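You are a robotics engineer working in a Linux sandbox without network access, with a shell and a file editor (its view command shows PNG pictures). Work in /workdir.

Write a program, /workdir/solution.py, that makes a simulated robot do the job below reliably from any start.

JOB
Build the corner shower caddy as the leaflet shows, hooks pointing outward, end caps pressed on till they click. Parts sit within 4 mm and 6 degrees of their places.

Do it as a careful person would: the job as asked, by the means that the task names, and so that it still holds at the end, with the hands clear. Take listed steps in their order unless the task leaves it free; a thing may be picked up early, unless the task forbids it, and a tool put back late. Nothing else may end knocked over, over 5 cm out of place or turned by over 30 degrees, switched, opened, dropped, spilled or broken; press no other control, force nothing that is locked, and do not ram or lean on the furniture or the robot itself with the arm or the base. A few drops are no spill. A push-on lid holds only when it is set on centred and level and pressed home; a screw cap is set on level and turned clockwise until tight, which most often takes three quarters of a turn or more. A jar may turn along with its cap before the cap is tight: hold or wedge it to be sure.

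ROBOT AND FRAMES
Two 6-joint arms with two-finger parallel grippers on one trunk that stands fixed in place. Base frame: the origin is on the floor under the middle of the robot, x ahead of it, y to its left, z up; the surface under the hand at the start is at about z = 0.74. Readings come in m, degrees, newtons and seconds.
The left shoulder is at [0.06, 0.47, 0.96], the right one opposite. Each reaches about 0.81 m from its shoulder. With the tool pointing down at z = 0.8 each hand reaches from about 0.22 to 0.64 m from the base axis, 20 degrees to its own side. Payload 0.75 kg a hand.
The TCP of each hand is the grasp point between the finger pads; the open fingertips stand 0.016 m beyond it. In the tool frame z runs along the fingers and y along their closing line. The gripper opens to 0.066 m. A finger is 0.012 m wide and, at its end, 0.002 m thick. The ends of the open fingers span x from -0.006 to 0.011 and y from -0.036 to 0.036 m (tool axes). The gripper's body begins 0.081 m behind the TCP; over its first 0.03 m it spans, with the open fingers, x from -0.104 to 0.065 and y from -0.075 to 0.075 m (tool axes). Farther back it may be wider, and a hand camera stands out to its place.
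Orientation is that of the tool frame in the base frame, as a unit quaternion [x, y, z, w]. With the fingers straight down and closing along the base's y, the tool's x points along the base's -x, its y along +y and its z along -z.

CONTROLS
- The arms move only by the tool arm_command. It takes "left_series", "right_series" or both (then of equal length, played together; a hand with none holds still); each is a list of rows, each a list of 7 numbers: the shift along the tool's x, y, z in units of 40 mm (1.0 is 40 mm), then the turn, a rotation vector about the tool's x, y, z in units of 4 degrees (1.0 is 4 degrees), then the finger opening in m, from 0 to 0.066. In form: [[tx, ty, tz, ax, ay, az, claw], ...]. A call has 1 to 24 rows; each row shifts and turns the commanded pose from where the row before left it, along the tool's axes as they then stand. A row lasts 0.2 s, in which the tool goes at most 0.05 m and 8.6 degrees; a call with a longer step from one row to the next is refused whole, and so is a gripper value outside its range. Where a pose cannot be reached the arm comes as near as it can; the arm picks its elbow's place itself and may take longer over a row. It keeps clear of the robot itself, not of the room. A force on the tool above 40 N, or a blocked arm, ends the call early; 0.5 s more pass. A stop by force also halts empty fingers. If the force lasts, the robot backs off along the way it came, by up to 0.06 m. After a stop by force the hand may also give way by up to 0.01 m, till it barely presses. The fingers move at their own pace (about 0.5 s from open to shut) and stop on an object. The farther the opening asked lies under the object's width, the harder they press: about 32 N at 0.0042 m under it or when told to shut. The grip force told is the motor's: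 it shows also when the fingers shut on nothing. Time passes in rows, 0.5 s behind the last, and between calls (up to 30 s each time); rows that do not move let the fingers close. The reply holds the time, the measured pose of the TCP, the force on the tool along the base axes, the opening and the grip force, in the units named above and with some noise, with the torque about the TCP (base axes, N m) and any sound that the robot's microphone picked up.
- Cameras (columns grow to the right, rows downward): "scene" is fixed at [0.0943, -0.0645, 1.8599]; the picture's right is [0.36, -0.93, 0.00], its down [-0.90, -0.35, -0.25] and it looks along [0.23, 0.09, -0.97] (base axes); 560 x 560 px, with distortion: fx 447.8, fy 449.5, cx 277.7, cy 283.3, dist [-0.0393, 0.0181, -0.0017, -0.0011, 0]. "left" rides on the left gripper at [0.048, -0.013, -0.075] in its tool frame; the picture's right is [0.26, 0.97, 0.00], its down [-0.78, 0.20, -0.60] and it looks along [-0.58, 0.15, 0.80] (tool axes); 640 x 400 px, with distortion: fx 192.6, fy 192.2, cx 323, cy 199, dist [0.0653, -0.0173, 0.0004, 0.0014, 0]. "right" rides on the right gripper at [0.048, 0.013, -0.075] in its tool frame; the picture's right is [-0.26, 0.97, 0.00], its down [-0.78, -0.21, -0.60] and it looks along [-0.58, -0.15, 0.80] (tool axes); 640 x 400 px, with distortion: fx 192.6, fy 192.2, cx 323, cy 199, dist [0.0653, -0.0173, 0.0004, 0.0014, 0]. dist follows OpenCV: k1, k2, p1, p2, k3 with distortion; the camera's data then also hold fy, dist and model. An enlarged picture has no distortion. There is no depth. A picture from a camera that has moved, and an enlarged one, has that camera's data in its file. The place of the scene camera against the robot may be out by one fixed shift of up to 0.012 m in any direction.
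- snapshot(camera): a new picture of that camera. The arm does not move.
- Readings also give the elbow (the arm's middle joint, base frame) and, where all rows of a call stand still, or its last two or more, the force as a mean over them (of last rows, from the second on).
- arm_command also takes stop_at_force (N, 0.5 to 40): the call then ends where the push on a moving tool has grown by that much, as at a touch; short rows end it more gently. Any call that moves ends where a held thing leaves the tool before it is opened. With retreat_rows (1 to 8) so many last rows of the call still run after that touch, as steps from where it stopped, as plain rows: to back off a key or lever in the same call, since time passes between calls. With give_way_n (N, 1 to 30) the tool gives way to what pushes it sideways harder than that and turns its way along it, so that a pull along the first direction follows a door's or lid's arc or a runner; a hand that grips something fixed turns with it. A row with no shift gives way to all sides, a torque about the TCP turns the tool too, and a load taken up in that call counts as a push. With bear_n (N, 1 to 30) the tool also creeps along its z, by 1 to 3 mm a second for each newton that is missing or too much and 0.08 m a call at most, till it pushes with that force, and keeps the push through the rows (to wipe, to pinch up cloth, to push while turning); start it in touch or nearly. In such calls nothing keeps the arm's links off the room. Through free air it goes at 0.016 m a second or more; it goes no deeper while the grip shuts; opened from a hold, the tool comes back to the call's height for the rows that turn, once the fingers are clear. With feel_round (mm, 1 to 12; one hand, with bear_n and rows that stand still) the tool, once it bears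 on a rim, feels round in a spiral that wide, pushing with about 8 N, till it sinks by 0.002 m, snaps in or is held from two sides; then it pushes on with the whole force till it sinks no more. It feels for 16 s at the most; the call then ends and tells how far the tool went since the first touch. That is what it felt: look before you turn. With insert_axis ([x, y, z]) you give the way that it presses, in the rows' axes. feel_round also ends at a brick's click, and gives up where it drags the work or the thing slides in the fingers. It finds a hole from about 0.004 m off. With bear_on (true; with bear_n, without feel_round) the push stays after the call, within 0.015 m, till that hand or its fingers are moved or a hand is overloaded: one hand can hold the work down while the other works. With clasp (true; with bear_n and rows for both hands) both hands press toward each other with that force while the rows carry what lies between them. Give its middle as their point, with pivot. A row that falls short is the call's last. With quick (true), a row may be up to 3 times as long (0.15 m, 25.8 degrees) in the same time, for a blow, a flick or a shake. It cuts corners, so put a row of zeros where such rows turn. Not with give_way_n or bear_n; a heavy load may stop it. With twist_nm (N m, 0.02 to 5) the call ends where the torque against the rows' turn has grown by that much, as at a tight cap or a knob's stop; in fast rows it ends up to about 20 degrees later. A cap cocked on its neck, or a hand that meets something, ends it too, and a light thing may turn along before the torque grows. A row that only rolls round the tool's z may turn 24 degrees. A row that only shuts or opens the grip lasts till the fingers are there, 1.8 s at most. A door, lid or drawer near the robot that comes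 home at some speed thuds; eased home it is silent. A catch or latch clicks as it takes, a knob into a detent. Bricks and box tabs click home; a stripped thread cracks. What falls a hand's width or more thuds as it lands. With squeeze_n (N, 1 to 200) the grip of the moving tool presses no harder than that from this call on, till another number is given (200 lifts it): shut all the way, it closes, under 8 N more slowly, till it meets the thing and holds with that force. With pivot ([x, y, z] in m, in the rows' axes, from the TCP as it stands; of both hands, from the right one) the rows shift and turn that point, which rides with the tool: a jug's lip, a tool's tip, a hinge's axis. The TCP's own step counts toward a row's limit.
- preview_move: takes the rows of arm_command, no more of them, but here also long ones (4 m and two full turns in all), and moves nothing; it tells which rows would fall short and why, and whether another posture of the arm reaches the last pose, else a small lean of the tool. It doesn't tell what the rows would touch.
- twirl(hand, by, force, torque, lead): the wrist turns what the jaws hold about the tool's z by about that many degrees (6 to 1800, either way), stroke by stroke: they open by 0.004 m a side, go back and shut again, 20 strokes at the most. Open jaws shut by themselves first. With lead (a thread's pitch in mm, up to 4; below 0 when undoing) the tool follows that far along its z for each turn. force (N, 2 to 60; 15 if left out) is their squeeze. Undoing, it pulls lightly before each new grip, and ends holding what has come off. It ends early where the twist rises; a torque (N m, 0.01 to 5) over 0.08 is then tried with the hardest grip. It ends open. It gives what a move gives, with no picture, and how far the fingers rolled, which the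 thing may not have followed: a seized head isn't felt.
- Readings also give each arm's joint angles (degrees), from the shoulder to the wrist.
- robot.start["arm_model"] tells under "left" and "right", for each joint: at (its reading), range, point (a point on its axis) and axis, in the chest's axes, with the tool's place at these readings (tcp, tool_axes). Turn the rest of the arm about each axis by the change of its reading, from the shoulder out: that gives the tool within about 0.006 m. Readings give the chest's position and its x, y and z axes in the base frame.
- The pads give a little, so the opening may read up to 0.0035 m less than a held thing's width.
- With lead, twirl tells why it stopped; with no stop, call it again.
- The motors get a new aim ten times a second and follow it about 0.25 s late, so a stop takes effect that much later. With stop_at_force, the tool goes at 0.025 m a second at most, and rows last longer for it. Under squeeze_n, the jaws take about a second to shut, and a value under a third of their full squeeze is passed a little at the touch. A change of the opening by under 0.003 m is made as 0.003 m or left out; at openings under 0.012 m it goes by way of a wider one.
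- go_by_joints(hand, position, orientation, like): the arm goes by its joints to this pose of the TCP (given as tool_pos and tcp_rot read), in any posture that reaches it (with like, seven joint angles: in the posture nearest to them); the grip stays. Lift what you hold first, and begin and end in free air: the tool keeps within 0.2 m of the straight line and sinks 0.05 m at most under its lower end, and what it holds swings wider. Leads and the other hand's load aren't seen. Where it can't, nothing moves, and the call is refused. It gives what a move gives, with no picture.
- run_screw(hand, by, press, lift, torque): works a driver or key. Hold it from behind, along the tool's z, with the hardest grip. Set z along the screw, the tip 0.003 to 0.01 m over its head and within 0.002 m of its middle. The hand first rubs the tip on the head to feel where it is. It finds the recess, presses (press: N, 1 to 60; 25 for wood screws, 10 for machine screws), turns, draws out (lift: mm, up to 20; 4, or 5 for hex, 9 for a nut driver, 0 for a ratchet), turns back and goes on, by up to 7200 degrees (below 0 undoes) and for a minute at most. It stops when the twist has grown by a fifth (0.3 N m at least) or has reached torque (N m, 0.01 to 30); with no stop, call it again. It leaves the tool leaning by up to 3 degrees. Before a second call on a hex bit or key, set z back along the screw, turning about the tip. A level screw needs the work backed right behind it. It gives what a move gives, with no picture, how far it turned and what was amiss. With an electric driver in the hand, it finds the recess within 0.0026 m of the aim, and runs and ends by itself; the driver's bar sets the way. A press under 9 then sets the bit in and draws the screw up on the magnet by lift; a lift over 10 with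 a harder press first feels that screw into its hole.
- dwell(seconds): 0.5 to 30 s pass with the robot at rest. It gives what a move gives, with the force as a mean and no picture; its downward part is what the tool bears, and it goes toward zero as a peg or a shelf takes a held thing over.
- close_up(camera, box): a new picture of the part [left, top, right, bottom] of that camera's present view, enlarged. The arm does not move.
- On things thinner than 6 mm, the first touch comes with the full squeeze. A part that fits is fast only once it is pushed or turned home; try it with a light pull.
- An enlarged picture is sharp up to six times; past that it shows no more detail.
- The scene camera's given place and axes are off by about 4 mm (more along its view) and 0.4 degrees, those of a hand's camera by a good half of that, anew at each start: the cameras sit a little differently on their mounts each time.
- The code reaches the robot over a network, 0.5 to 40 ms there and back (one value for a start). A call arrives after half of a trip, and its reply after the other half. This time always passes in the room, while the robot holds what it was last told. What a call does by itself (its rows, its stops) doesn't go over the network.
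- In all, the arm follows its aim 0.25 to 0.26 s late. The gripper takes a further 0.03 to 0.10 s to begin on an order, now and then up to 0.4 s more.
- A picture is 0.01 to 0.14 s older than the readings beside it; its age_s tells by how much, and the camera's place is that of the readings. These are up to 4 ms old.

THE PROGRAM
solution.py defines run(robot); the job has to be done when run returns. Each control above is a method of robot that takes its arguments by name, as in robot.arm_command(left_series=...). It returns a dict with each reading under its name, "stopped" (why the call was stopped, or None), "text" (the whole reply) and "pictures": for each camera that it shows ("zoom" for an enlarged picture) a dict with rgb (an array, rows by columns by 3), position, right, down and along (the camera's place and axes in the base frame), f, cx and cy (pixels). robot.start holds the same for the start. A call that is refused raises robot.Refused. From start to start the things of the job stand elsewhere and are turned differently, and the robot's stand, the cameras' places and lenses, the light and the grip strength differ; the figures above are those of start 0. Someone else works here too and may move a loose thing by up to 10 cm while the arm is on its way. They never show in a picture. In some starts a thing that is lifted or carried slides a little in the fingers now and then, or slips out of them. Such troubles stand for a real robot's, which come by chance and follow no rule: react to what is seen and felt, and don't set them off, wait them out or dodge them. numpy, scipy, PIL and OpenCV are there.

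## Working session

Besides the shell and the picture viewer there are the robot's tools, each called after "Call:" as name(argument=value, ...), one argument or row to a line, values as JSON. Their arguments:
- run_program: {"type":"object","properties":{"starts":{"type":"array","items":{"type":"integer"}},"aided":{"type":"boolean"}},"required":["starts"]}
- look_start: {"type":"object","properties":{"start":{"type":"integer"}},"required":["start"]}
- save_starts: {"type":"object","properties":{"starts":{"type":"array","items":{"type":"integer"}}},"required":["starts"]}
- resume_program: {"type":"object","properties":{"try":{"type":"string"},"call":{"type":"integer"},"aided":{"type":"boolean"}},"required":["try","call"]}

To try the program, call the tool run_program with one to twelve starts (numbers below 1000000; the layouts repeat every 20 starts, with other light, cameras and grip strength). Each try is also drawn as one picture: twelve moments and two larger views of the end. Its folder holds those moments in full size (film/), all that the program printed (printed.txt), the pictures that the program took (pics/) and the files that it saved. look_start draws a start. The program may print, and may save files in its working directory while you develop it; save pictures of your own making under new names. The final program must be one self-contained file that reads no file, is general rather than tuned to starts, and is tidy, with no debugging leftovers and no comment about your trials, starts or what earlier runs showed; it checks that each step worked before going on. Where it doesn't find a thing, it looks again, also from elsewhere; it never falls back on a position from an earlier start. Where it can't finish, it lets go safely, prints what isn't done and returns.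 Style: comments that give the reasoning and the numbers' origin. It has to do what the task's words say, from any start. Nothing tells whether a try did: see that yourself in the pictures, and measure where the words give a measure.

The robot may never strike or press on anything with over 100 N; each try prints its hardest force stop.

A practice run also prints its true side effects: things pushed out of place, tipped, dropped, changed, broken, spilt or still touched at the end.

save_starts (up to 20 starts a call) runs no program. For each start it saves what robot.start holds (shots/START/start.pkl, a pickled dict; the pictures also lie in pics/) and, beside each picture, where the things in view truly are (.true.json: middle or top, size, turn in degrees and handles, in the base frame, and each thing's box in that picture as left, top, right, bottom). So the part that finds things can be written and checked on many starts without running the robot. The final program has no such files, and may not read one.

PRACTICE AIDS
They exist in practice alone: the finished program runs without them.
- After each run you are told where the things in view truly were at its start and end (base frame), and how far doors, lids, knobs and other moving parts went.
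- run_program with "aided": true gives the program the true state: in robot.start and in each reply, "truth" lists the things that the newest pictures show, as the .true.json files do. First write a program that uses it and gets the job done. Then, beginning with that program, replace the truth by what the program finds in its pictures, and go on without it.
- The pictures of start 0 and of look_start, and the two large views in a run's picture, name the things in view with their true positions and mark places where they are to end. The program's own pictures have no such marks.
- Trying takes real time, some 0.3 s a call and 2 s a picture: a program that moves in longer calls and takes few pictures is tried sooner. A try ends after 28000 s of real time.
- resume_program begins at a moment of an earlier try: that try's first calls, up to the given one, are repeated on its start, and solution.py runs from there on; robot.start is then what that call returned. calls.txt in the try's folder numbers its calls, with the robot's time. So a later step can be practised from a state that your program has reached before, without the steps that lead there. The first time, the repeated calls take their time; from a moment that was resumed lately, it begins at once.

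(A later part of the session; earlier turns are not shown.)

Call:
run_program(
  starts=[0,1,2,3,4,5],
  aided=true,
)

```text
start 0: the program ran to its end; ended at 301 s after 180 calls; force stops 0; side effects: none; picture: runs/024_start0/film.png
truly, at the start (base frame, m): caddy base middle [0.503, -0.004, 0.753], turned -91.0 degrees; hook shelf middle [0.46, 0.277, 0.75], turned -91.0 degrees; soap shelf middle [0.468, -0.336, 0.75], turned -93.0 degrees; long leg middle [0.32, 0.445, 0.812], turned -93.0 degrees; short leg middle [0.317, 0.395, 0.797], turned -93.0 degrees; long leg middle [0.311, 0.295, 0.812], turned -93.0 degrees; short leg middle [0.314, 0.345, 0.797], turned -93.0 degrees; long leg middle [0.308, 0.246, 0.812], turned -93.0 degrees; short leg middle [0.305, 0.196, 0.797], turned -93.0 degrees; flannel hook middle [0.289, -0.371, 0.777], turned -95.0 degrees; flannel hook middle [0.283, -0.43, 0.777], turned -95.0 degrees; drip pan middle [0.329, 0.098, 0.751], turned -6.0 degrees; soap pan middle [0.286, -0.013, 0.75], turned 5.0 degrees; drain grid middle [0.338, -0.107, 0.752], turned 17.0 degrees; rose soap middle [0.274, -0.19, 0.75], turned 5.0 degrees; brush pot middle [0.322, -0.279, 0.775], turned -80.0 degrees
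truly, at the end (base frame, m): caddy base middle [0.503, -0.004, 0.753], turned -91.0 degrees; hook shelf middle [0.46, 0.277, 0.75], turned -91.0 degrees; soap shelf middle [0.468, -0.337, 0.75], turned -93.0 degrees; long leg middle [0.32, 0.446, 0.812], turned -93.0 degrees; short leg middle [0.316, 0.395, 0.797], turned -93.0 degrees; long leg middle [0.311, 0.296, 0.812], turned -93.0 degrees; short leg middle [0.259, 0.341, 0.755], turned -82.0 degrees; long leg middle [0.308, 0.246, 0.812], turned -93.0 degrees; short leg middle [0.305, 0.196, 0.797], turned -93.0 degrees; flannel hook middle [0.288, -0.368, 0.777], turned -94.0 degrees; flannel hook middle [0.284, -0.429, 0.777], turned -91.0 degrees; drip pan middle [0.329, 0.098, 0.751], turned -6.0 degrees; soap pan middle [0.286, -0.013, 0.75], turned 5.0 degrees; drain grid middle [0.334, -0.107, 0.752], turned 20.0 degrees; rose soap middle [0.273, -0.189, 0.75], turned 6.0 degrees; brush pot middle [0.326, -0.22, 0.764], turned 142.0 degrees

start 1: the program ran to its end; ended at 252 s after 154 calls; force stops 0; side effects: none; picture: runs/024_start1/film.png
truly, at the start (base frame, m): caddy base middle [0.604, -0.019, 0.753], turned -102.0 degrees; hook shelf middle [0.618, 0.31, 0.75], turned -91.0 degrees; soap shelf middle [0.628, -0.339, 0.75], turned -99.0 degrees; long leg middle [0.424, 0.401, 0.812], turned -100.0 degrees; short leg middle [0.416, 0.352, 0.797], turned -100.0 degrees; long leg middle [0.399, 0.253, 0.812], turned -100.0 degrees; short leg middle [0.408, 0.302, 0.797], turned -100.0 degrees; long leg middle [0.391, 0.204, 0.812], turned -100.0 degrees; short leg middle [0.383, 0.155, 0.797], turned -100.0 degrees; flannel hook middle [0.423, -0.44,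 0.777], turned -100.0 degrees; flannel hook middle [0.412, -0.499, 0.777], turned -100.0 degrees; drip pan middle [0.402, 0.06, 0.751], turned -8.0 degrees; soap pan middle [0.383, -0.031, 0.75], turned 5.0 degrees; drain grid middle [0.365, -0.112, 0.752], turned 7.0 degrees; rose soap middle [0.427, -0.198, 0.75], turned 9.0 degrees; brush pot middle [0.472, -0.292, 0.775], turned -104.0 degrees
truly, at the end (base frame, m): caddy base middle [0.604, -0.019, 0.753], turned -102.0 degrees; hook shelf middle [0.618, 0.31, 0.75], turned -91.0 degrees; soap shelf middle [0.628, -0.339, 0.75], turned -99.0 degrees; long leg middle [0.424, 0.401, 0.812], turned -100.0 degrees; short leg middle [0.415, 0.352, 0.797], turned -99.0 degrees; long leg middle [0.399, 0.253, 0.812], turned -99.0 degrees; short leg middle [0.408, 0.303, 0.797], turned -99.0 degrees; long leg middle [0.391, 0.204, 0.812], turned -99.0 degrees; short leg middle [0.383, 0.154, 0.797], turned -99.0 degrees; flannel hook middle [0.418, -0.442, 0.756], turned 52.0 degrees; flannel hook middle [0.347, -0.557, 0.754], turned -150.0 degrees; drip pan middle [0.402, 0.06, 0.751], turned -8.0 degrees; soap pan middle [0.383, -0.031, 0.75], turned 5.0 degrees; drain grid middle [0.366, -0.122, 0.752], turned 19.0 degrees; rose soap middle [0.427, -0.198, 0.75], turned 9.0 degrees; brush pot middle [0.456, -0.295, 0.775], turned -77.0 degrees

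start 2: the program ran to its end; ended at 256 s after 161 calls; force stops 0; side effects: none; picture: runs/024_start2/film.png
truly, at the start (base frame, m): caddy base middle [0.605, -0.026, 0.753], turned -97.0 degrees; hook shelf middle [0.628, 0.281, 0.75], turned -110.0 degrees; soap shelf middle [0.599, -0.36, 0.75], turned -77.0 degrees; long leg middle [0.403, 0.447, 0.812], turned -84.0 degrees; short leg middle [0.409, 0.398, 0.797], turned -84.0 degrees; long leg middle [0.42, 0.298, 0.812], turned -84.0 degrees; short leg middle [0.414, 0.348, 0.797], turned -84.0 degrees; long leg middle [0.425, 0.248, 0.812], turned -84.0 degrees; short leg middle [0.43, 0.199, 0.797], turned -84.0 degrees; flannel hook middle [0.416, -0.403, 0.777], turned -77.0 degrees; flannel hook middle [0.429, -0.462, 0.777], turned -77.0 degrees; drip pan middle [0.381, 0.088, 0.751], turned 20.0 degrees; soap pan middle [0.363, -0.055, 0.75], turned -10.0 degrees; drain grid middle [0.444, -0.166, 0.752], turned 20.0 degrees; rose soap middle [0.355, -0.197, 0.75], turned -7.0 degrees; brush pot middle [0.367, -0.272, 0.775], turned -107.0 degrees
truly, at the end (base frame, m): caddy base middle [0.605, -0.026, 0.753], turned -97.0 degrees; hook shelf middle [0.628, 0.281, 0.75], turned -110.0 degrees; soap shelf middle [0.599, -0.36, 0.75], turned -77.0 degrees; long leg middle [0.403, 0.447, 0.812], turned -84.0 degrees; short leg middle [0.408, 0.398, 0.797], turned -86.0 degrees; long leg middle [0.419, 0.298, 0.812], turned -84.0 degrees; short leg middle [0.414, 0.348, 0.797], turned -84.0 degrees; long leg middle [0.417, 0.237, 0.812], turned -110.0 degrees; short leg middle [0.43, 0.199, 0.797], turned -84.0 degrees; flannel hook middle [0.308, -0.419, 0.746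], turned 106.0 degrees; flannel hook middle [0.432, -0.542, 0.746], turned 41.0 degrees; drip pan middle [0.381, 0.088, 0.751], turned 20.0 degrees; soap pan middle [0.363, -0.055, 0.75], turned -10.0 degrees; drain grid middle [0.449, -0.167, 0.752], turned 19.0 degrees; rose soap middle [0.355, -0.197, 0.75], turned -7.0 degrees; brush pot middle [0.357, -0.283, 0.775], turned -49.0 degrees

start 3: the program ran to its end; ended at 236 s after 150 calls; force stops 0; side effects: none; picture: runs/024_start3/film.png
truly, at the start (base frame, m): caddy base middle [0.573, -0.04, 0.753], turned -87.0 degrees; hook shelf middle [0.569, 0.285, 0.75], turned -84.0 degrees; soap shelf middle [0.585, -0.364, 0.75], turned -86.0 degrees; long leg middle [0.389, 0.417, 0.812], turned -83.0 degrees; short leg middle [0.395, 0.367, 0.797], turned -83.0 degrees; long leg middle [0.406, 0.268, 0.812], turned -83.0 degrees; short leg middle [0.401, 0.318, 0.797], turned -83.0 degrees; long leg middle [0.412, 0.218, 0.812], turned -83.0 degrees; short leg middle [0.418, 0.169, 0.797], turned -83.0 degrees; flannel hook middle [0.41, -0.423, 0.777], turned -107.0 degrees; flannel hook middle [0.392, -0.48, 0.777], turned -107.0 degrees; drip pan middle [0.39, 0.069, 0.751], turned -7.0 degrees; soap pan middle [0.394, -0.018, 0.75], turned 14.0 degrees; drain grid middle [0.362, -0.109, 0.752], turned 0.0 degrees; rose soap middle [0.394, -0.184, 0.75], turned -7.0 degrees; brush pot middle [0.414, -0.302, 0.775], turned -86.0 degrees
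truly, at the end (base frame, m): caddy base middle [0.573, -0.04, 0.753], turned -87.0 degrees; hook shelf middle [0.569, 0.285, 0.75], turned -84.0 degrees; soap shelf middle [0.585, -0.364, 0.75], turned -86.0 degrees; long leg middle [0.389, 0.417, 0.812], turned -83.0 degrees; short leg middle [0.395, 0.367, 0.797], turned -83.0 degrees; long leg middle [0.406, 0.268, 0.812], turned -83.0 degrees; short leg middle [0.4, 0.318, 0.797], turned -81.0 degrees; long leg middle [0.4, 0.226, 0.812], turned -71.0 degrees; short leg middle [0.418, 0.169, 0.797], turned -83.0 degrees; flannel hook middle [0.486, -0.347, 0.759], turned -178.0 degrees; flannel hook middle [0.358, -0.552, 0.746], turned 80.0 degrees; drip pan middle [0.39, 0.069, 0.751], turned -7.0 degrees; soap pan middle [0.394, -0.018, 0.75], turned 14.0 degrees; drain grid middle [0.362, -0.111, 0.752], turned 0.0 degrees; rose soap middle [0.394, -0.184, 0.75], turned -7.0 degrees; brush pot middle [0.409, -0.307, 0.775], turned -86.0 degrees

start 4: the program ran to its end; ended at 222 s after 142 calls; force stops 0; side effects: cc short2 on the floor; picture: runs/024_start4/film.png
truly, at the start (base frame, m): caddy base middle [0.61, -0.056, 0.753], turned -89.0 degrees; hook shelf middle [0.562, 0.247, 0.75], turned -86.0 degrees; soap shelf middle [0.606, -0.366, 0.75], turned -84.0 degrees; long leg middle [0.389, 0.382, 0.812], turned -86.0 degrees; short leg middle [0.392, 0.332, 0.797], turned -86.0 degrees; long leg middle [0.398, 0.232, 0.812], turned -86.0 degrees; short leg middle [0.395, 0.282, 0.797], turned -86.0 degrees; long leg middle [0.401, 0.182, 0.812], turned -86.0 degrees; short leg middle [0.404, 0.132, 0.797], turned -86.0 degrees; flannel hook middle [0.393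, -0.413, 0.777], turned -86.0 degrees; flannel hook middle [0.396, -0.473, 0.777], turned -86.0 degrees; drip pan middle [0.398, 0.052, 0.751], turned 1.0 degrees; soap pan middle [0.371, -0.031, 0.75], turned 12.0 degrees; drain grid middle [0.405, -0.116, 0.752], turned -6.0 degrees; rose soap middle [0.437, -0.19, 0.75], turned -8.0 degrees; brush pot middle [0.356, -0.287, 0.775], turned -82.0 degrees
truly, at the end (base frame, m): caddy base middle [0.61, -0.056, 0.753], turned -89.0 degrees; hook shelf middle [0.562, 0.247, 0.75], turned -86.0 degrees; soap shelf middle [0.606, -0.366, 0.75], turned -84.0 degrees; long leg middle [0.389, 0.382, 0.812], turned -87.0 degrees; short leg middle [0.391, 0.333, 0.797], turned -87.0 degrees; long leg middle [0.395, 0.248, 0.812], turned -87.0 degrees; short leg middle [0.394, 0.283, 0.797], turned -87.0 degrees; long leg middle [0.402, 0.208, 0.812], turned -82.0 degrees; flannel hook middle [0.395, -0.413, 0.777], turned -86.0 degrees; flannel hook middle [0.359, -0.473, 0.768], turned 59.0 degrees; drip pan middle [0.398, 0.052, 0.751], turned 1.0 degrees; soap pan middle [0.371, -0.031, 0.75], turned 12.0 degrees; drain grid middle [0.396, -0.114, 0.752], turned -10.0 degrees; rose soap middle [0.437, -0.19, 0.75], turned -8.0 degrees; brush pot middle [0.352, -0.289, 0.775], turned -82.0 degrees; end cap middle [0.338, -0.4, 0.766], turned -86.0 degrees

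start 5: the program ran to its end; ended at 229 s after 143 calls; force stops 0; side effects: none; picture: runs/024_start5/film.png
truly, at the start (base frame, m): caddy base middle [0.607, -0.011, 0.753], turned -83.0 degrees; hook shelf middle [0.561, 0.307, 0.75], turned -99.0 degrees; soap shelf middle [0.587, -0.374, 0.75], turned -95.0 degrees; long leg middle [0.364, 0.417, 0.812], turned -85.0 degrees; short leg middle [0.368, 0.367, 0.797], turned -85.0 degrees; long leg middle [0.377, 0.267, 0.812], turned -85.0 degrees; short leg middle [0.372, 0.317, 0.797], turned -85.0 degrees; long leg middle [0.381, 0.217, 0.812], turned -85.0 degrees; short leg middle [0.385, 0.168, 0.797], turned -85.0 degrees; flannel hook middle [0.39, -0.38, 0.777], turned -79.0 degrees; flannel hook middle [0.402, -0.439, 0.777], turned -79.0 degrees; drip pan middle [0.376, 0.081, 0.751], turned -8.0 degrees; soap pan middle [0.397, -0.01, 0.75], turned -7.0 degrees; drain grid middle [0.362, -0.111, 0.752], turned 13.0 degrees; rose soap middle [0.35, -0.195, 0.75], turned -18.0 degrees; brush pot middle [0.405, -0.266, 0.775], turned -87.0 degrees
truly, at the end (base frame, m): caddy base middle [0.607, -0.011, 0.753], turned -83.0 degrees; hook shelf middle [0.561, 0.307, 0.75], turned -99.0 degrees; soap shelf middle [0.587, -0.374, 0.75], turned -95.0 degrees; long leg middle [0.363, 0.417, 0.812], turned -86.0 degrees; short leg middle [0.367, 0.367, 0.797], turned -86.0 degrees; long leg middle [0.351, 0.267, 0.813], turned -83.0 degrees; short leg middle [0.371, 0.317, 0.797], turned -86.0 degrees; long leg middle [0.379, 0.218, 0.812], turned -86.0 degrees; short leg middle [0.382, 0.168, 0.797], turned -89.0 degrees; flannel hook middle [0.389, -0.377, 0.777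], turned -79.0 degrees; flannel hook middle [0.401, -0.435, 0.777], turned -80.0 degrees; drip pan middle [0.376, 0.081, 0.751], turned -8.0 degrees; soap pan middle [0.397, -0.01, 0.75], turned -7.0 degrees; drain grid middle [0.358, -0.112, 0.752], turned 14.0 degrees; rose soap middle [0.35, -0.195, 0.75], turned -18.0 degrees; brush pot middle [0.464, -0.247, 0.764], turned -74.0 degrees
```

```bash
cd /workdir && grep -hE "DROP|MISHAP" runs/024_*/log.txt | sed 's/array//g; s/  */ /g' | cut -d' ' -f3- | cut -c1-150
```

```text
243 DROP long leg 35 [-0.33 1.6 ] [0.31 0.45 0.75] []
DROP hook 18 [-1.34 0.9 ] [ 0.3 -0.37 0.79] []
DROP end cap 34 [ 2.37 -1.76] [ 0.23 -0.35 0.75] []
DROP short leg 43 [-1.56 0.1 ] [0.31 0.35 0.75] [(([-0.05, -0.01, 0. ]), 101)]
DROP brush pot 41 [-0.55 -3.11] [ 0.32 -0.28 0.74] [(([0.01, 0.06, 0.02]), 87)]
DROP drain grid 23 [-1.36 -0.79] [ 0.33 -0.11 0.74] []
DROP hook 26 [ 2.61 -0.32] [ 0.29 -0.43 0.79] []
MISHAP the fingers met something on their way to the end cap
175 DROP long leg 32 [2.05 0.83] [0.43 0.4 0.75] []
192 DROP hook 44 [2.26 1.12] [ 0.43 -0.51 0.79] [(([-0.08, -0.05, -0.03]), 123)]
212 DROP end cap 40 [1.45 0.91] [ 0.36 -0.46 0.75] []
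233 DROP short leg 19 [0.07 1.37] [0.42 0.3 0.75] []
DROP brush pot 27 [-0.41 -1.21] [ 0.47 -0.3 0.74] []
DROP drain grid 30 [ 0.1 -0.73] [ 0.37 -0.12 0.74] []
DROP hook 23 [-0.64 0.02] [ 0.44 -0.45 0.79] [(([-0.02, 0.01, -0.03]), 87), (([-0.09, -0.11, -0.03]), 123)]
DROP end cap 26 [3.24 2.52] [ 0.35 -0.51 0.75] []
183 DROP long leg 25 [-1.31 -1.03] [0.43 0.25 0.75] [(([-0.01, -0.01, 0.06]), 14)]
199 DROP hook 20 [4.5 2.86] [ 0.43 -0.4 0.79] [(([-0.12, -0.02, -0.04]), 87)]
219 DROP end cap 23 [1.93 0.7 ] [ 0.38 -0.49 0.75] []
DROP short leg 36 [ 2.44 -0.78] [0.41 0.4 0.75] [(([ 0.01, -0.16, 0.06]), 14)]
DROP brush pot 30 [-1.98 1.14] [ 0.37 -0.27 0.74] []
DROP drain grid 35 [ 1.36 -1.52] [ 0.45 -0.16 0.74] []
DROP hook 29 [-2.23 2.1 ] [ 0.45 -0.46 0.79] [(([-0.14, 0.04, -0.04]), 87), (([-0.01, -0.08, -0.04]), 87)]
DROP end cap 32 [0.83 1.03] [ 0.36 -0.4 0.75] []
158 DROP long leg 20 [-6.39 1.05] [0.42 0.22 0.75] [(([-0.02, 0.01, 0.06]), 15)]
175 DROP hook 34 [-1.13 -0.54] [ 0.41 -0.48 0.79] [(([-0.05, -0.07, -0.04]), 87)]
194 DROP end cap 31 [-0.58 -2.16] [ 0.37 -0.39 0.75] []
217 DROP short leg 21 [ 0.56 -0.88] [0.4 0.32 0.75] [(([-0. , -0.09, 0.06]), 15)]
DROP brush pot 30 [-1.67 -2.64] [ 0.42 -0.3 0.74] []
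DROP drain grid 44 [ 1.2 -0.6] [ 0.37 -0.11 0.74] []
DROP hook 37 [-0.5 0.06] [ 0.43 -0.43 0.79] [(([ 0.06, 0.08, -0.03]), 51), (([-0.07, -0.13, -0.04]), 87)]
DROP end cap 44 [ 1.36 -1.26] [ 0.36 -0.43 0.75] []
155 DROP long leg 43 [-0.44 4.16] [0.4 0.18 0.75] [(([-0. , 0.06, 0.06]), 15), (([0. , 0.02, 0.06]), 24)]
169 DROP hook 20 [-4.1 -0.01] [ 0.41 -0.41 0.79] []
190 DROP end cap 40 [ 0.37 -4.02] [ 0.34 -0.45 0.75] []
213 DROP short leg 33 [0.59 3.94] [0.4 0.13 0.75] [(([-0.01, 0.11, 0.06]), 15), (([-0. , 0.07, 0.06]), 25), (([ 0.04, -0.07, -0.74]), 90)]
DROP brush pot 30 [ 1.28 -3.73] [ 0.36 -0.29 0.74] []
DROP drain grid 28 [-4.79 2.75] [ 0.41 -0.12 0.74] []
DROP hook 23 [-2.2 -1.64] [ 0.41 -0.47 0.79] [(([-0.05, -0. , -0.02]), 53)]
MISHAP the fingers met something on their way to the end cap
160 DROP long leg 40 [-3.31 -0.62] [0.38 0.27 0.75] [(([-0.02, -0.01, 0.06]), 24)]
175 MISHAP the fingers missed the hook
196 DROP end cap 26 [2.84 0.27] [ 0.35 -0.46 0.75] []
221 DROP short leg 29 [-1.96 1.87] [0.38 0.17 0.75] [(([-0.03, 0.1 , 0.06]), 24)]
DROP brush pot 45 [ 0.68 -3.08] [ 0.41 -0.26 0.74] [(([0.06, 0.02, 0.02]), 87)]
DROP drain grid 30 [4. 0.51] [ 0.36 -0.11 0.74] []
MISHAP the fingers missed the hook
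DROP end cap 41 [-0.21 -2.91] [ 0.33 -0.37 0.75] []
```

```bash
cd /workdir && grep -B4 MISHAP runs/024_start5/log.txt | cut -c1-140; python3 - <<'E'
import cv2,glob,numpy as np
fs=sorted(glob.glob('runs/024_start*/v/*drop_end_cap.jpg'))+sorted(glob.glob('runs/024_start[1234]/v/*drop_hook.jpg'))+sorted(glob.glob('runs/024_start[2345]/v/*drop_long_leg.jpg'))+sorted(glob.glob('runs/024_start0/v/*drop_short_leg.jpg'))+sorted(glob.glob('runs/024_start0/v/*drop_brush_pot.jpg'))
ims=[cv2.resize(cv2.imread(f)[:,80:560],(264,220),interpolation=cv2.INTER_AREA) for f in fs]
while len(ims)%6: ims.append(ims[0]*0)
cv2.imwrite('/tmp/m.png',np.vstack([np.hstack(ims[i:i+6]) for i in range(0,len(ims),6)]))
E
```

```text
 51  164   look pick hook [0.91] rest [0.74]
 51  164   truth hook [3.65 4.04 0.61] yaw 0.53 tilt 1.5 2
 57  172   at grasp [-0.4   0.14 -1.14]
 58  174   width 15.4 14 [-0.62 -0.27 -1.7 ] 30.5
 59  175 MISHAP the fingers missed the hook
--
122  257   look pick hook [0.92] rest [0.79]
122  257   truth hook [ 3.09  3.22 -0.02] yaw -0.43 tilt 2.36 4
125  259   at grasp [ 0.98 -0.05  1.06]
126  261   width 15.4 14 [ 0.78 -0.26 -0.06] 31.1
127  262 MISHAP the fingers missed the hook
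```

View /tmp/m.png

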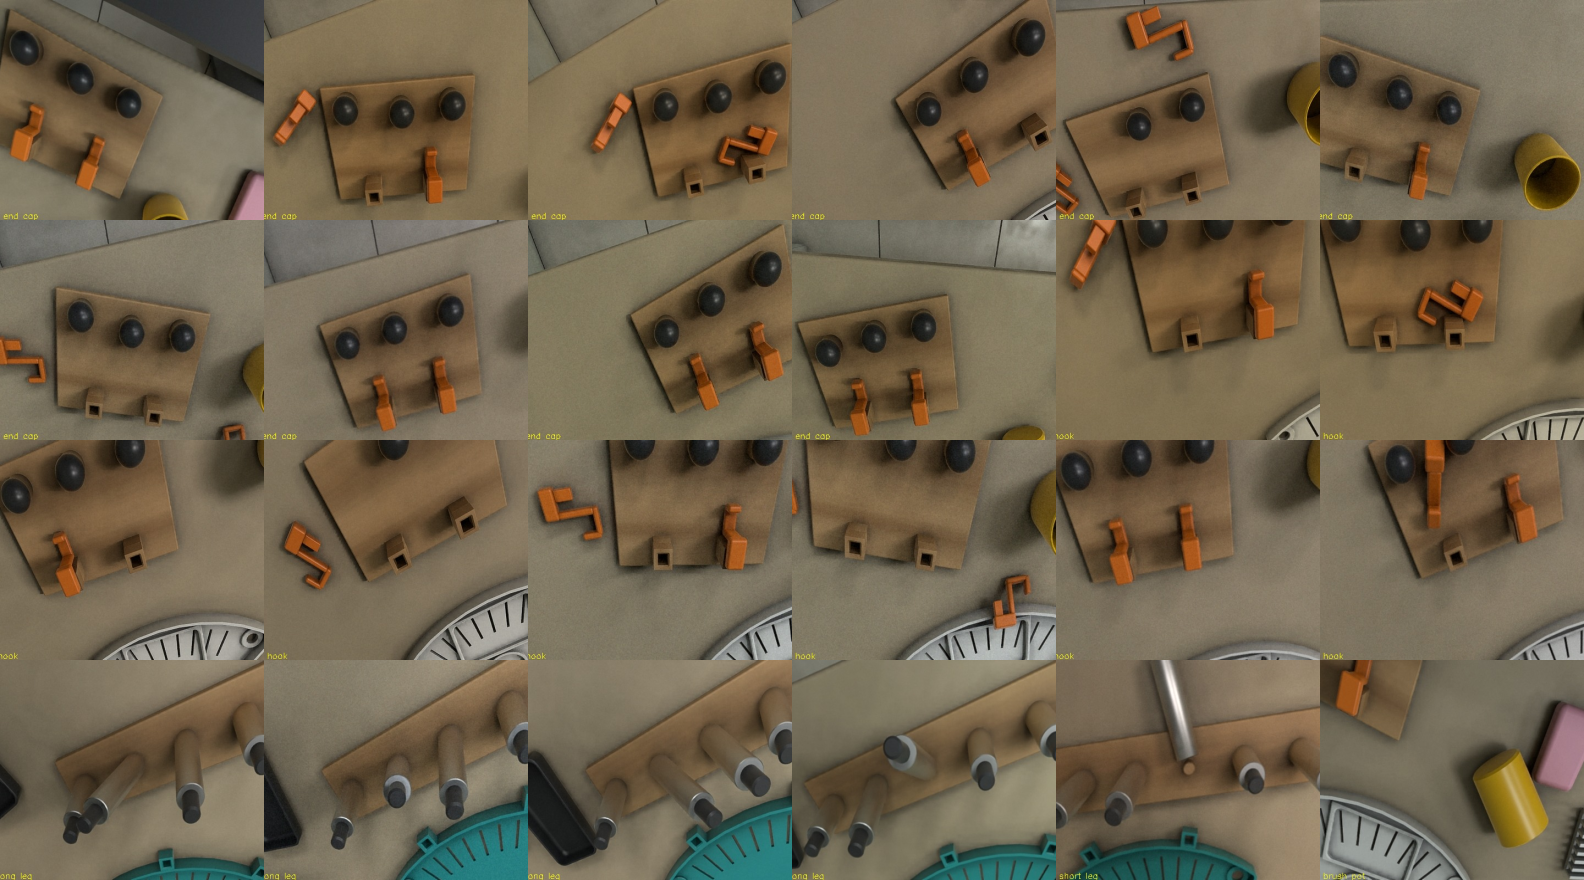

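```bash
cd /workdir && grep -hE "choose hook [0-9]|width .* (14|22) " runs/024_*/log.txt runs/021_*/log.txt | grep -A1 choose | grep -v '^--' | paste - - | sed 's/  */ /g' | cut -c1-120; cat > /tmp/w.py <<'E'
exec(open('/workdir/dev/why.py').read())
for s in range(6):
    b,_=last(f'024_start{s}','drop')
    print(s,[ (to_vector(a.camera.anchor@a.camera.offset@inv(a.camera.anchor))/spread(1,1,1,1)).round(1) for a in b.arms])
E
OMP_NUM_THREADS=1 python3 /tmp/w.py; python3 mont.py /tmp/m.png 2 1 runs/024_start5/v/0051a*.jpg runs/024_start5/v/0122a*.jpg
```

```text
 86 244 choose hook 5.58 ('right', (0, -4, 90, -10))	 94 252 width 12.9 14 [-0.71 1.67 -1.36] 31.8
160 324 choose hook 5.42 ('right', (0, -4, 90, -10))	166 329 width 12.9 14 [-0.35 1.15 0.06] 32.1
 50 176 choose hook 5.05 ('right', (0, -4, 90, -10))	 57 184 width 12.8 14 [-1.61 -0.25 -1.61] 31.2
124 268 choose hook 5.12 ('right', (0, -4, 90, -10))	132 275 width 12.8 14 [-0.23 0.72 0.32] 30.6
 55 184 choose hook 5.11 ('right', (0, -4, 90, -10))	 62 190 width 12.9 14 [0.43 0.08 0.04] 26.2
131 277 choose hook 5.03 ('right', (0, -4, 90, -10))	140 284 width 12.9 14 [ 0.72 0.04 -0.25] 25.3
 48 159 choose hook 5.04 ('right', (0, -4, 90, -10))	 55 166 width 12.9 14 [-0.29 -0.37 -0.46] 25.9
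121 247 choose hook 5.13 ('right', (0, -4, 90, -10))	127 253 width 12.9 14 [-0.95 -0.62 0.86] 25.9
 48 155 choose hook 5.13 ('right', (0, -4, 90, -10))	 55 162 width 12.9 14 [-0.27 0.69 -1.1 ] 33.6
121 245 choose hook 5.07 ('right', (0, -4, 90, -10))	127 251 width 12.9 14 [-0.04 0.53 0.04] 33.1
 49 161 choose hook 5.19 ('right', (0, -4, 90, -10))	 58 174 width 15.4 14 [-0.62 -0.27 -1.7 ] 30.5
120 254 choose hook 5.21 ('right', (0, -4, 90, -10))	126 261 width 15.4 14 [ 0.78 -0.26 -0.06] 31.1
282 454 choose hook 7.42 ('right', (0, -4, 180, 10))	289 462 width 20.7 22 [-0.21 0.52 0.74] 31.7
315 497 choose hook 6.16 ('right', (0, -4, 90, -10))	322 505 width 12.9 14 [ 0.39 0.33 -0.3 ] 31.8
294 452 choose hook 6.85 ('right', (0, -4, 180, 10))	301 460 width 20.8 22 [ 0.01 0.11 -0.61] 31.1
323 492 choose hook 6.08 ('right', (0, -4, 90, -10))	331 500 width 12.8 14 [ 0.57 0.98 -0.63] 30.8
347 518 choose hook 7.01 ('right', (0, -4, 180, 20))	356 527 width 21.0 22 [-0.5 0.18 0.46] 26.5
384 568 choose hook 6.04 ('right', (0, -4, 90, 10))	391 575 width 12.9 14 [0.07 1.42 0.71] 26.1
284 431 choose hook 6.42 ('right', (0, -4, 90, -10))	291 440 width 12.9 14 [-0.11 -0.13 0.52] 32.9
314 473 choose hook 6.01 ('right', (0, -4, 90, -10))	321 479 width 12.9 14 [ 0.05 0.62 -0.42] 33.3
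317 475 choose hook 7.02 ('right', (0, -4, 90, 10))	324 484 width 15.4 14 [0.54 0.61 0.3 ] 30.9
293 415 choose hook 6.92 ('right', (0, -4, 180, 10))	300 423 width 21.2 22 [ 1.05 -0.39 0.17] 27.8
327 464 choose hook 6.18 ('right', (0, -4, 90, -10))	335 473 width 12.8 14 [-0.24 0.34 -0.46] 27.9
0 [array([ 3.3,  0.1, -1.1, -0. ,  0.1, -0. ]), array([ 1. ,  2.3, -3.7, -0.1,  0. , -0.1])]
1 [array([ 0.6,  2.2, -3.1,  0.1,  0.1, -0.2]), array([-4.4,  0.8,  1.2, -0.1, -0.1,  0. ])]
2 [array([-0.8, -1.4, -1.4,  0.1,  0.1,  0. ]), array([-0.5, -0.9, -0.1, -0.1,  0.1,  0. ])]
3 [array([-3.5,  0.1, -0.2,  0.1,  0. , -0. ]), array([-1.7, -0.7,  1. , -0. , -0.1, -0. ])]
4 [array([ 1.3, -0.4,  1.1,  0.2,  0.1, -0.1]), array([-1.9, -2.2, -1.2,  0.1,  0.1, -0.1])]
5 [array([-1.5, -0.5, -0.5,  0.1,  0.2, -0.1]), array([-0.7,  2. ,  1.8, -0. ,  0. , -0. ])]
```

View /tmp/m.png

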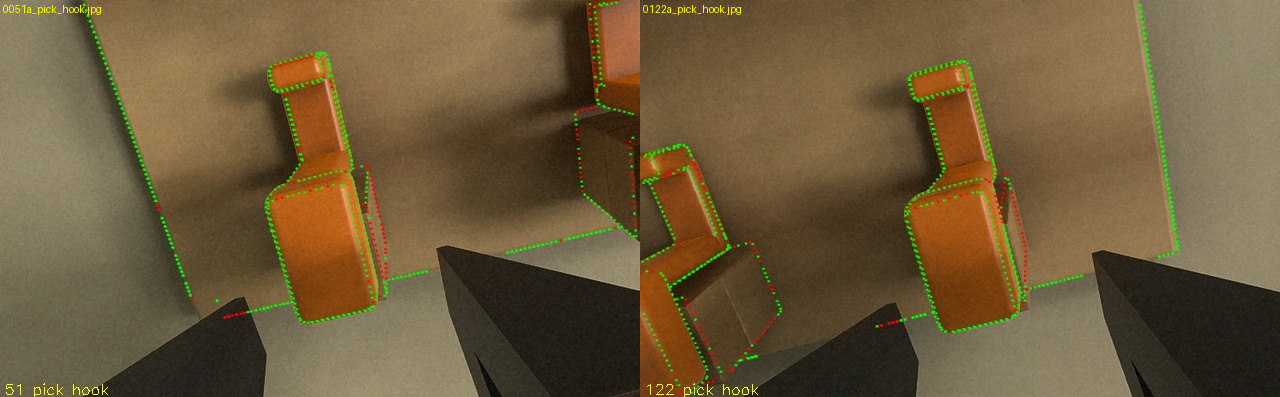

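```bash
cd /workdir && cat > /tmp/w.py <<'E'
exec(open('/workdir/dev/why.py').read())
ims=[]
for s in (5,0,2):
    for fn in sorted(glob.glob(f'/workdir/runs/024_start{s}/v/*_look.pkl'))[:8]:
        b,(views,thing)=m.dev.unsnap(fn,None);v=views[0];arm=[a for a in b.arms if a.camera is v.camera][0]
        L=Lines(v,[arm.fingers],[])
        if len(L.points)<10: continue
        a,n=L.support()
        if s==5 and thing.name=='hook' and not ims: ims.append(m.dev.draw(v,[arm.fingers],b))
        e=b.estimate;c0=inv(arm.hand.T)@arm.camera.T;arm.camera.loosen(spread(3,3,0,0));e.fit([(v,[arm.fingers],[])],(4,2,1))
        print(s,thing.name,arm.side,round(arm.width),round(a[0]/n[0],2),(((inv(arm.hand.T)@arm.camera.T)-c0)[:3,3]*1e3).round(1),np.divide(*Lines(v,[arm.fingers],[]).support()))
import pickle
class R: start=pickle.load(open('/workdir/shots/5/start.pkl','rb'))
b=Bench(R);arm=b.right;v=View(R.start['pictures']['right'],arm.camera);b.estimate.fit([(v,[arm.fingers],[])],(8,5,3,1.5));ims.append(m.dev.draw(v,[arm.fingers],b))
print(to_vector(arm.camera.anchor@arm.camera.offset@inv(arm.camera.anchor))/spread(1,1,1,1),np.sqrt(np.diag(arm.camera.doubt))/spread(1,1,1,1))
harness.sheet(ims,'/tmp/m.png',2)
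E
OMP_NUM_THREADS=1 python3 /tmp/w.py
```

```text
5 long leg left 36 0.98 [0.1 0.  0. ] [0.96]
5 hook right 28 0.13 [ 4.7 -2.2 -6.4] [0.98]
5 end cap right 36 0.25 [ 4.6 -2.1 -6. ] [0.98]
5 short leg left 36 0.89 [ 0.2  0.1 -0. ] [0.89]
5 brush pot right 66 0.33 [ 2.8 -1.1 -2.6] [0.72]
5 drain grid right 58 0.18 [ 4.7 -2.  -6.4] [0.94]
5 hook right 28 0.21 [ 4.6 -2.1 -6.4] [0.98]
5 end cap right 36 0.29 [ 0.4 -1.6  2.6] [0.84]
0 long leg left 36 0.79 [ 0.3  0.  -0. ] [0.85]
0 hook right 28 0.8 [ 0.  -0.6  0.5] [0.97]
0 end cap right 36 0.83 [ 0.2 -0.5  0.3] [0.99]
0 short leg left 36 0.98 [ 0.3 -0.   0. ] [0.98]
0 brush pot right 66 0.93 [ 0.3 -0.3  0.1] [0.97]
0 drain grid right 58 0.99 [ 0.2 -0.4  0.3] [0.99]
0 hook right 28 0.81 [-0.  -0.7  0.7] [0.98]
0 end cap right 36 0.51 [-1.5  0.7 -0.7] [0.64]
2 long leg left 36 0.95 [0.1 0.  0.3] [0.96]
2 hook right 28 0.96 [ 0.  -0.4  0.4] [0.99]
2 end cap right 36 0.94 [ 0.2 -0.2 -0.1] [0.96]
2 short leg left 36 1.0 [0.  0.1 0.5] [0.97]
2 brush pot right 66 0.99 [ 0.2 -0.1 -0.1] [1.]
2 drain grid right 58 0.98 [ 0.3 -0.2 -0. ] [1.]
2 hook right 28 0.97 [ 0.  -0.4  0.4] [0.99]
2 end cap right 36 0.99 [ 0.2 -0.2 -0.1] [1.]
[-0.89  2.05  1.95 -0.05  0.   -0.01] [0.27 0.14 0.11 0.15 0.17 0.1 ]
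```

View /tmp/m.png

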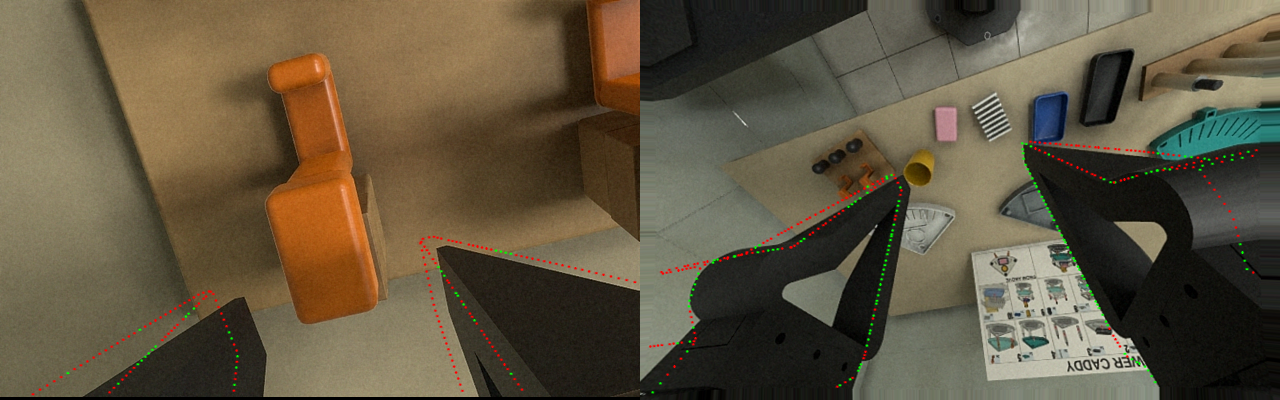

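Call:
save_starts(
  starts=[20,21,22,23,24,25,26,27,28,29,30,31,32,33,34,35,36,37,38,39],
)

```text
shots/20: start.pkl, pics/000_scene.true.json, pics/000_right.true.json, pics/000_left.true.json
shots/21: start.pkl, pics/000_scene.true.json, pics/000_right.true.json, pics/000_left.true.json
shots/22: start.pkl, pics/000_scene.true.json, pics/000_right.true.json, pics/000_left.true.json
shots/23: start.pkl, pics/000_scene.true.json, pics/000_right.true.json, pics/000_left.true.json
shots/24: start.pkl, pics/000_scene.true.json, pics/000_right.true.json, pics/000_left.true.json
shots/25: start.pkl, pics/000_scene.true.json, pics/000_right.true.json, pics/000_left.true.json
shots/26: start.pkl, pics/000_scene.true.json, pics/000_right.true.json, pics/000_left.true.json
shots/27: start.pkl, pics/000_scene.true.json, pics/000_right.true.json, pics/000_left.true.json
shots/28: start.pkl, pics/000_scene.true.json, pics/000_right.true.json, pics/000_left.true.json
shots/29: start.pkl, pics/000_scene.true.json, pics/000_right.true.json, pics/000_left.true.json
shots/30: start.pkl, pics/000_scene.true.json, pics/000_right.true.json, pics/000_left.true.json
shots/31: start.pkl, pics/000_scene.true.json, pics/000_right.true.json, pics/000_left.true.json
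shots/32: start.pkl, pics/000_scene.true.json, pics/000_right.true.json, pics/000_left.true.json
shots/33: start.pkl, pics/000_scene.true.json, pics/000_right.true.json, pics/000_left.true.json
shots/34: start.pkl, pics/000_scene.true.json, pics/000_right.true.json, pics/000_left.true.json
shots/35: start.pkl, pics/000_scene.true.json, pics/000_right.true.json, pics/000_left.true.json
shots/36: start.pkl, pics/000_scene.true.json, pics/000_right.true.json, pics/000_left.true.json
shots/37: start.pkl, pics/000_scene.true.json, pics/000_right.true.json, pics/000_left.true.json
shots/38: start.pkl, pics/000_scene.true.json, pics/000_right.true.json, pics/000_left.true.json
shots/39: start.pkl, pics/000_scene.true.json, pics/000_right.true.json, pics/000_left.true.json
```

```bash
cd /workdir && cat > dev/tcal.py <<'E'
exec(open('/workdir/dev/why.py').read())
import pickle,time;m.dev.quiet=True
for s in range(int(sys.argv[1]),int(sys.argv[2])):
    class R: start=pickle.load(open(f'/workdir/shots/{s}/start.pkl','rb'))
    b=Bench(R);e=b.estimate;out=[]
    for arm in b.arms:
        v=View(R.start['pictures'][arm.side],arm.camera);s0=e.save();P=lambda:(inv(arm.hand.T)@arm.camera.T)[:3,3]*1e3;p0=P()
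        res=[]
        for d in [(0,0,0)]+[(x,y,z) for x in(-3,3) for y in(-3,3) for z in(-3,3)]:
            g=e.state.copy();g[arm.camera.slot][:3]=np.array(d)*MM;e.fit([(v,[arm.fingers],[])],(8,5,3,1.5) if not any(d) else (5,3,1.5),g);res.append((b.agreement([v],[arm.fingers]),P()));e.restore(s0)
        a,p=max(res,key=lambda r:r[0]);wrong=[r[0] for r in res if length(r[1]-p)>1.2]
        b.match([v],[arm.fingers],[arm.fingers],reaches=(5,3,1.5),enough=1);pm=P();e.restore(s0)
        out.append(f'off {length(p-p0):.1f} best {a:.2f} wrong {len(wrong)} {max(wrong,default=0):.2f} plain {length(res[0][1]-p):.1f} match {length(pm-p):.1f}')
    print(s,' | '.join(out))
E
export OMP_NUM_THREADS=1; python3 dev/tcal.py 0 20 > /tmp/a.txt & python3 dev/tcal.py 20 40 > /tmp/b.txt; wait; cat /tmp/a.txt /tmp/b.txt
```

```text
Traceback (most recent call last):
  File "/workdir/dev/tcal.py", line 12, in <module>
    b.match([v],[arm.fingers],[arm.fingers],reaches=(5,3,1.5),enough=1);pm=P();e.restore(s0)
    ~~~~~~~^^^^^^^^^^^^^^^^^^^^^^^^^^^^^^^^^^^^^^^^^^^^^^^^^^^^^^^^^^^^
  File "/tmp/caddy_5978.py", line 1047, in match
    dev.note('   match', [t.name for t in judged[0]][:2], np.array(history))  #D
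                          ^^^^^^
AttributeError: 'Body' object has no attribute 'name'
Traceback (most recent call last):
  File "/workdir/dev/tcal.py", line 12, in <module>
    b.match([v],[arm.fingers],[arm.fingers],reaches=(5,3,1.5),enough=1);pm=P();e.restore(s0)
    ~~~~~~~^^^^^^^^^^^^^^^^^^^^^^^^^^^^^^^^^^^^^^^^^^^^^^^^^^^^^^^^^^^^
  File "/tmp/caddy_5977.py", line 1047, in match
    dev.note('   match', [t.name for t in judged[0]][:2], np.array(history))  #D
                          ^^^^^^
AttributeError: 'Body' object has no attribute 'name'
```

```bash
cd /workdir && sed -i "s/\[t.name for t in judged\[0\]\]\[:2\]/[getattr(t, 'name', 0) for t in judged[0]][:2]/" dev/s5_world.py; export OMP_NUM_THREADS=1; (python3 dev/tcal.py 0 20 > /tmp/a.txt & python3 dev/tcal.py 20 40 > /tmp/b.txt; wait); cat /tmp/a.txt /tmp/b.txt | sed 's/off //g; s/best //g; s/wrong //g; s/plain /p/g; s/match /m/g'
```

```text
0 3.4 0.82 2 0.53 p0.0 m0.1 | 4.4 0.85 5 0.67 p0.0 m0.0
1 4.0 0.85 4 0.57 p0.1 m0.1 | 5.5 0.89 8 0.84 p1.6 m0.3
2 2.2 0.87 2 0.74 p0.0 m0.0 | 1.2 0.85 4 0.83 p0.2 m0.1
3 3.5 0.88 6 0.85 p0.0 m0.0 | 2.3 0.90 4 0.85 p0.2 m0.2
4 1.5 0.84 5 0.83 p0.0 m0.1 | 3.2 0.87 4 0.52 p0.0 m0.0
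5 1.9 0.91 0 0.00 p0.0 m0.1 | 6.0 0.82 5 0.54 p8.3 m0.0
6 3.5 0.87 2 0.63 p0.1 m0.1 | 2.1 0.81 3 0.67 p0.0 m0.1
7 1.4 0.88 3 0.87 p0.1 m0.2 | 5.6 0.84 4 0.62 p0.6 m0.0
8 5.8 0.85 6 0.67 p0.1 m0.1 | 3.9 0.89 6 0.86 p0.0 m0.2
9 3.5 0.87 4 0.49 p0.0 m0.0 | 5.4 0.89 7 0.88 p1.2 m0.0
10 2.0 0.90 4 0.84 p0.0 m0.0 | 2.8 0.81 4 0.67 p0.1 m0.2
11 4.3 0.85 4 0.58 p0.1 m0.1 | 4.2 0.85 4 0.48 p0.2 m0.1
12 3.8 0.88 7 0.85 p0.0 m0.1 | 3.5 0.84 5 0.81 p0.1 m0.5
13 2.5 0.88 4 0.85 p0.0 m0.4 | 2.9 0.88 3 0.86 p0.4 m0.4
14 2.8 0.90 4 0.84 p0.0 m0.2 | 2.9 0.88 3 0.65 p0.0 m0.0
15 1.6 0.88 2 0.70 p0.0 m0.1 | 7.1 0.82 8 0.59 p8.3 m0.0
16 4.2 0.86 6 0.66 p0.1 m0.0 | 5.0 0.82 4 0.53 p0.0 m0.0
17 2.3 0.84 4 0.79 p0.0 m0.0 | 2.1 0.83 2 0.68 p0.0 m0.0
18 6.6 0.80 7 0.63 p0.1 m0.1 | 4.3 0.89 6 0.86 p0.0 m0.0
19 1.9 0.83 3 0.80 p0.0 m0.0 | 1.3 0.83 2 0.69 p0.0 m0.0
20 2.9 0.86 2 0.79 p0.6 m0.5 | 3.3 0.89 4 0.41 p0.0 m0.0
21 4.8 0.67 8 0.65 p2.5 m3.0 | 0.9 0.82 0 0.00 p0.0 m0.1
22 3.8 0.92 5 0.65 p0.2 m0.1 | 3.2 0.87 3 0.68 p0.6 m0.1
23 1.8 0.88 3 0.70 p0.0 m0.0 | 2.8 0.82 4 0.80 p0.0 m0.0
24 2.7 0.90 4 0.73 p0.0 m0.1 | 4.0 0.91 5 0.83 p0.1 m0.0
25 1.8 0.85 3 0.82 p0.0 m0.1 | 1.9 0.86 0 0.00 p0.4 m0.4
26 2.0 0.87 3 0.80 p0.1 m0.1 | 4.1 0.82 4 0.59 p0.2 m0.1
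27 3.1 0.90 4 0.47 p0.2 m0.2 | 4.1 0.88 5 0.44 p0.0 m0.0
28 3.0 0.85 5 0.80 p0.1 m0.0 | 2.2 0.84 0 0.00 p0.1 m0.3
29 3.0 0.82 4 0.69 p0.1 m0.1 | 1.9 0.85 2 0.76 p0.1 m0.2
30 2.7 0.85 4 0.80 p0.0 m0.0 | 5.6 0.80 7 0.55 p0.0 m0.0
31 3.8 0.87 5 0.83 p0.0 m0.0 | 1.8 0.85 3 0.82 p1.2 m0.2
32 2.2 0.82 2 0.53 p0.2 m0.2 | 1.4 0.83 6 0.83 p1.4 m1.4
33 3.5 0.84 4 0.73 p0.1 m0.1 | 4.0 0.82 4 0.64 p0.0 m0.0
34 3.6 0.87 4 0.61 p0.0 m0.0 | 2.8 0.82 4 0.56 p0.1 m0.1
35 3.0 0.85 6 0.83 p0.1 m0.1 | 3.7 0.85 3 0.43 p0.2 m0.2
36 3.2 0.86 3 0.61 p0.0 m0.1 | 3.3 0.84 4 0.51 p0.1 m0.0
37 2.4 0.90 4 0.72 p0.0 m0.1 | 2.9 0.87 7 0.86 p1.3 m1.3
38 1.1 0.87 1 0.60 p0.1 m0.1 | 7.1 0.87 8 0.56 p7.1 m0.0
39 0.6 0.88 0 0.00 p0.9 m0.7 | 5.3 0.83 4 0.59 p0.0 m0.1
```

```bash
cd /workdir && cat > /tmp/w.py <<'E'
exec(open('/workdir/dev/why.py').read())
import pickle;m.dev.quiet=True;ims=[]
for s,k in ((21,0),(37,1),(32,1),(5,1)):
    class R: start=pickle.load(open(f'/workdir/shots/{s}/start.pkl','rb'))
    b=Bench(R);arm=b.arms[k];v=View(R.start['pictures'][arm.side],arm.camera);print(b.match([v],[arm.fingers],[arm.fingers],reaches=(5,3,1.5),enough=1),arm.width);ims.append(m.dev.draw(v,[arm.fingers],b))
harness.sheet(ims,'/tmp/m.png',2)
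E
OMP_NUM_THREADS=1 python3 /tmp/w.py
```

```text
0.8403361344537836 66.0
0.8581687612208269 66.0
0.8282352941176483 65.9
0.8257782632441303 66.0
```

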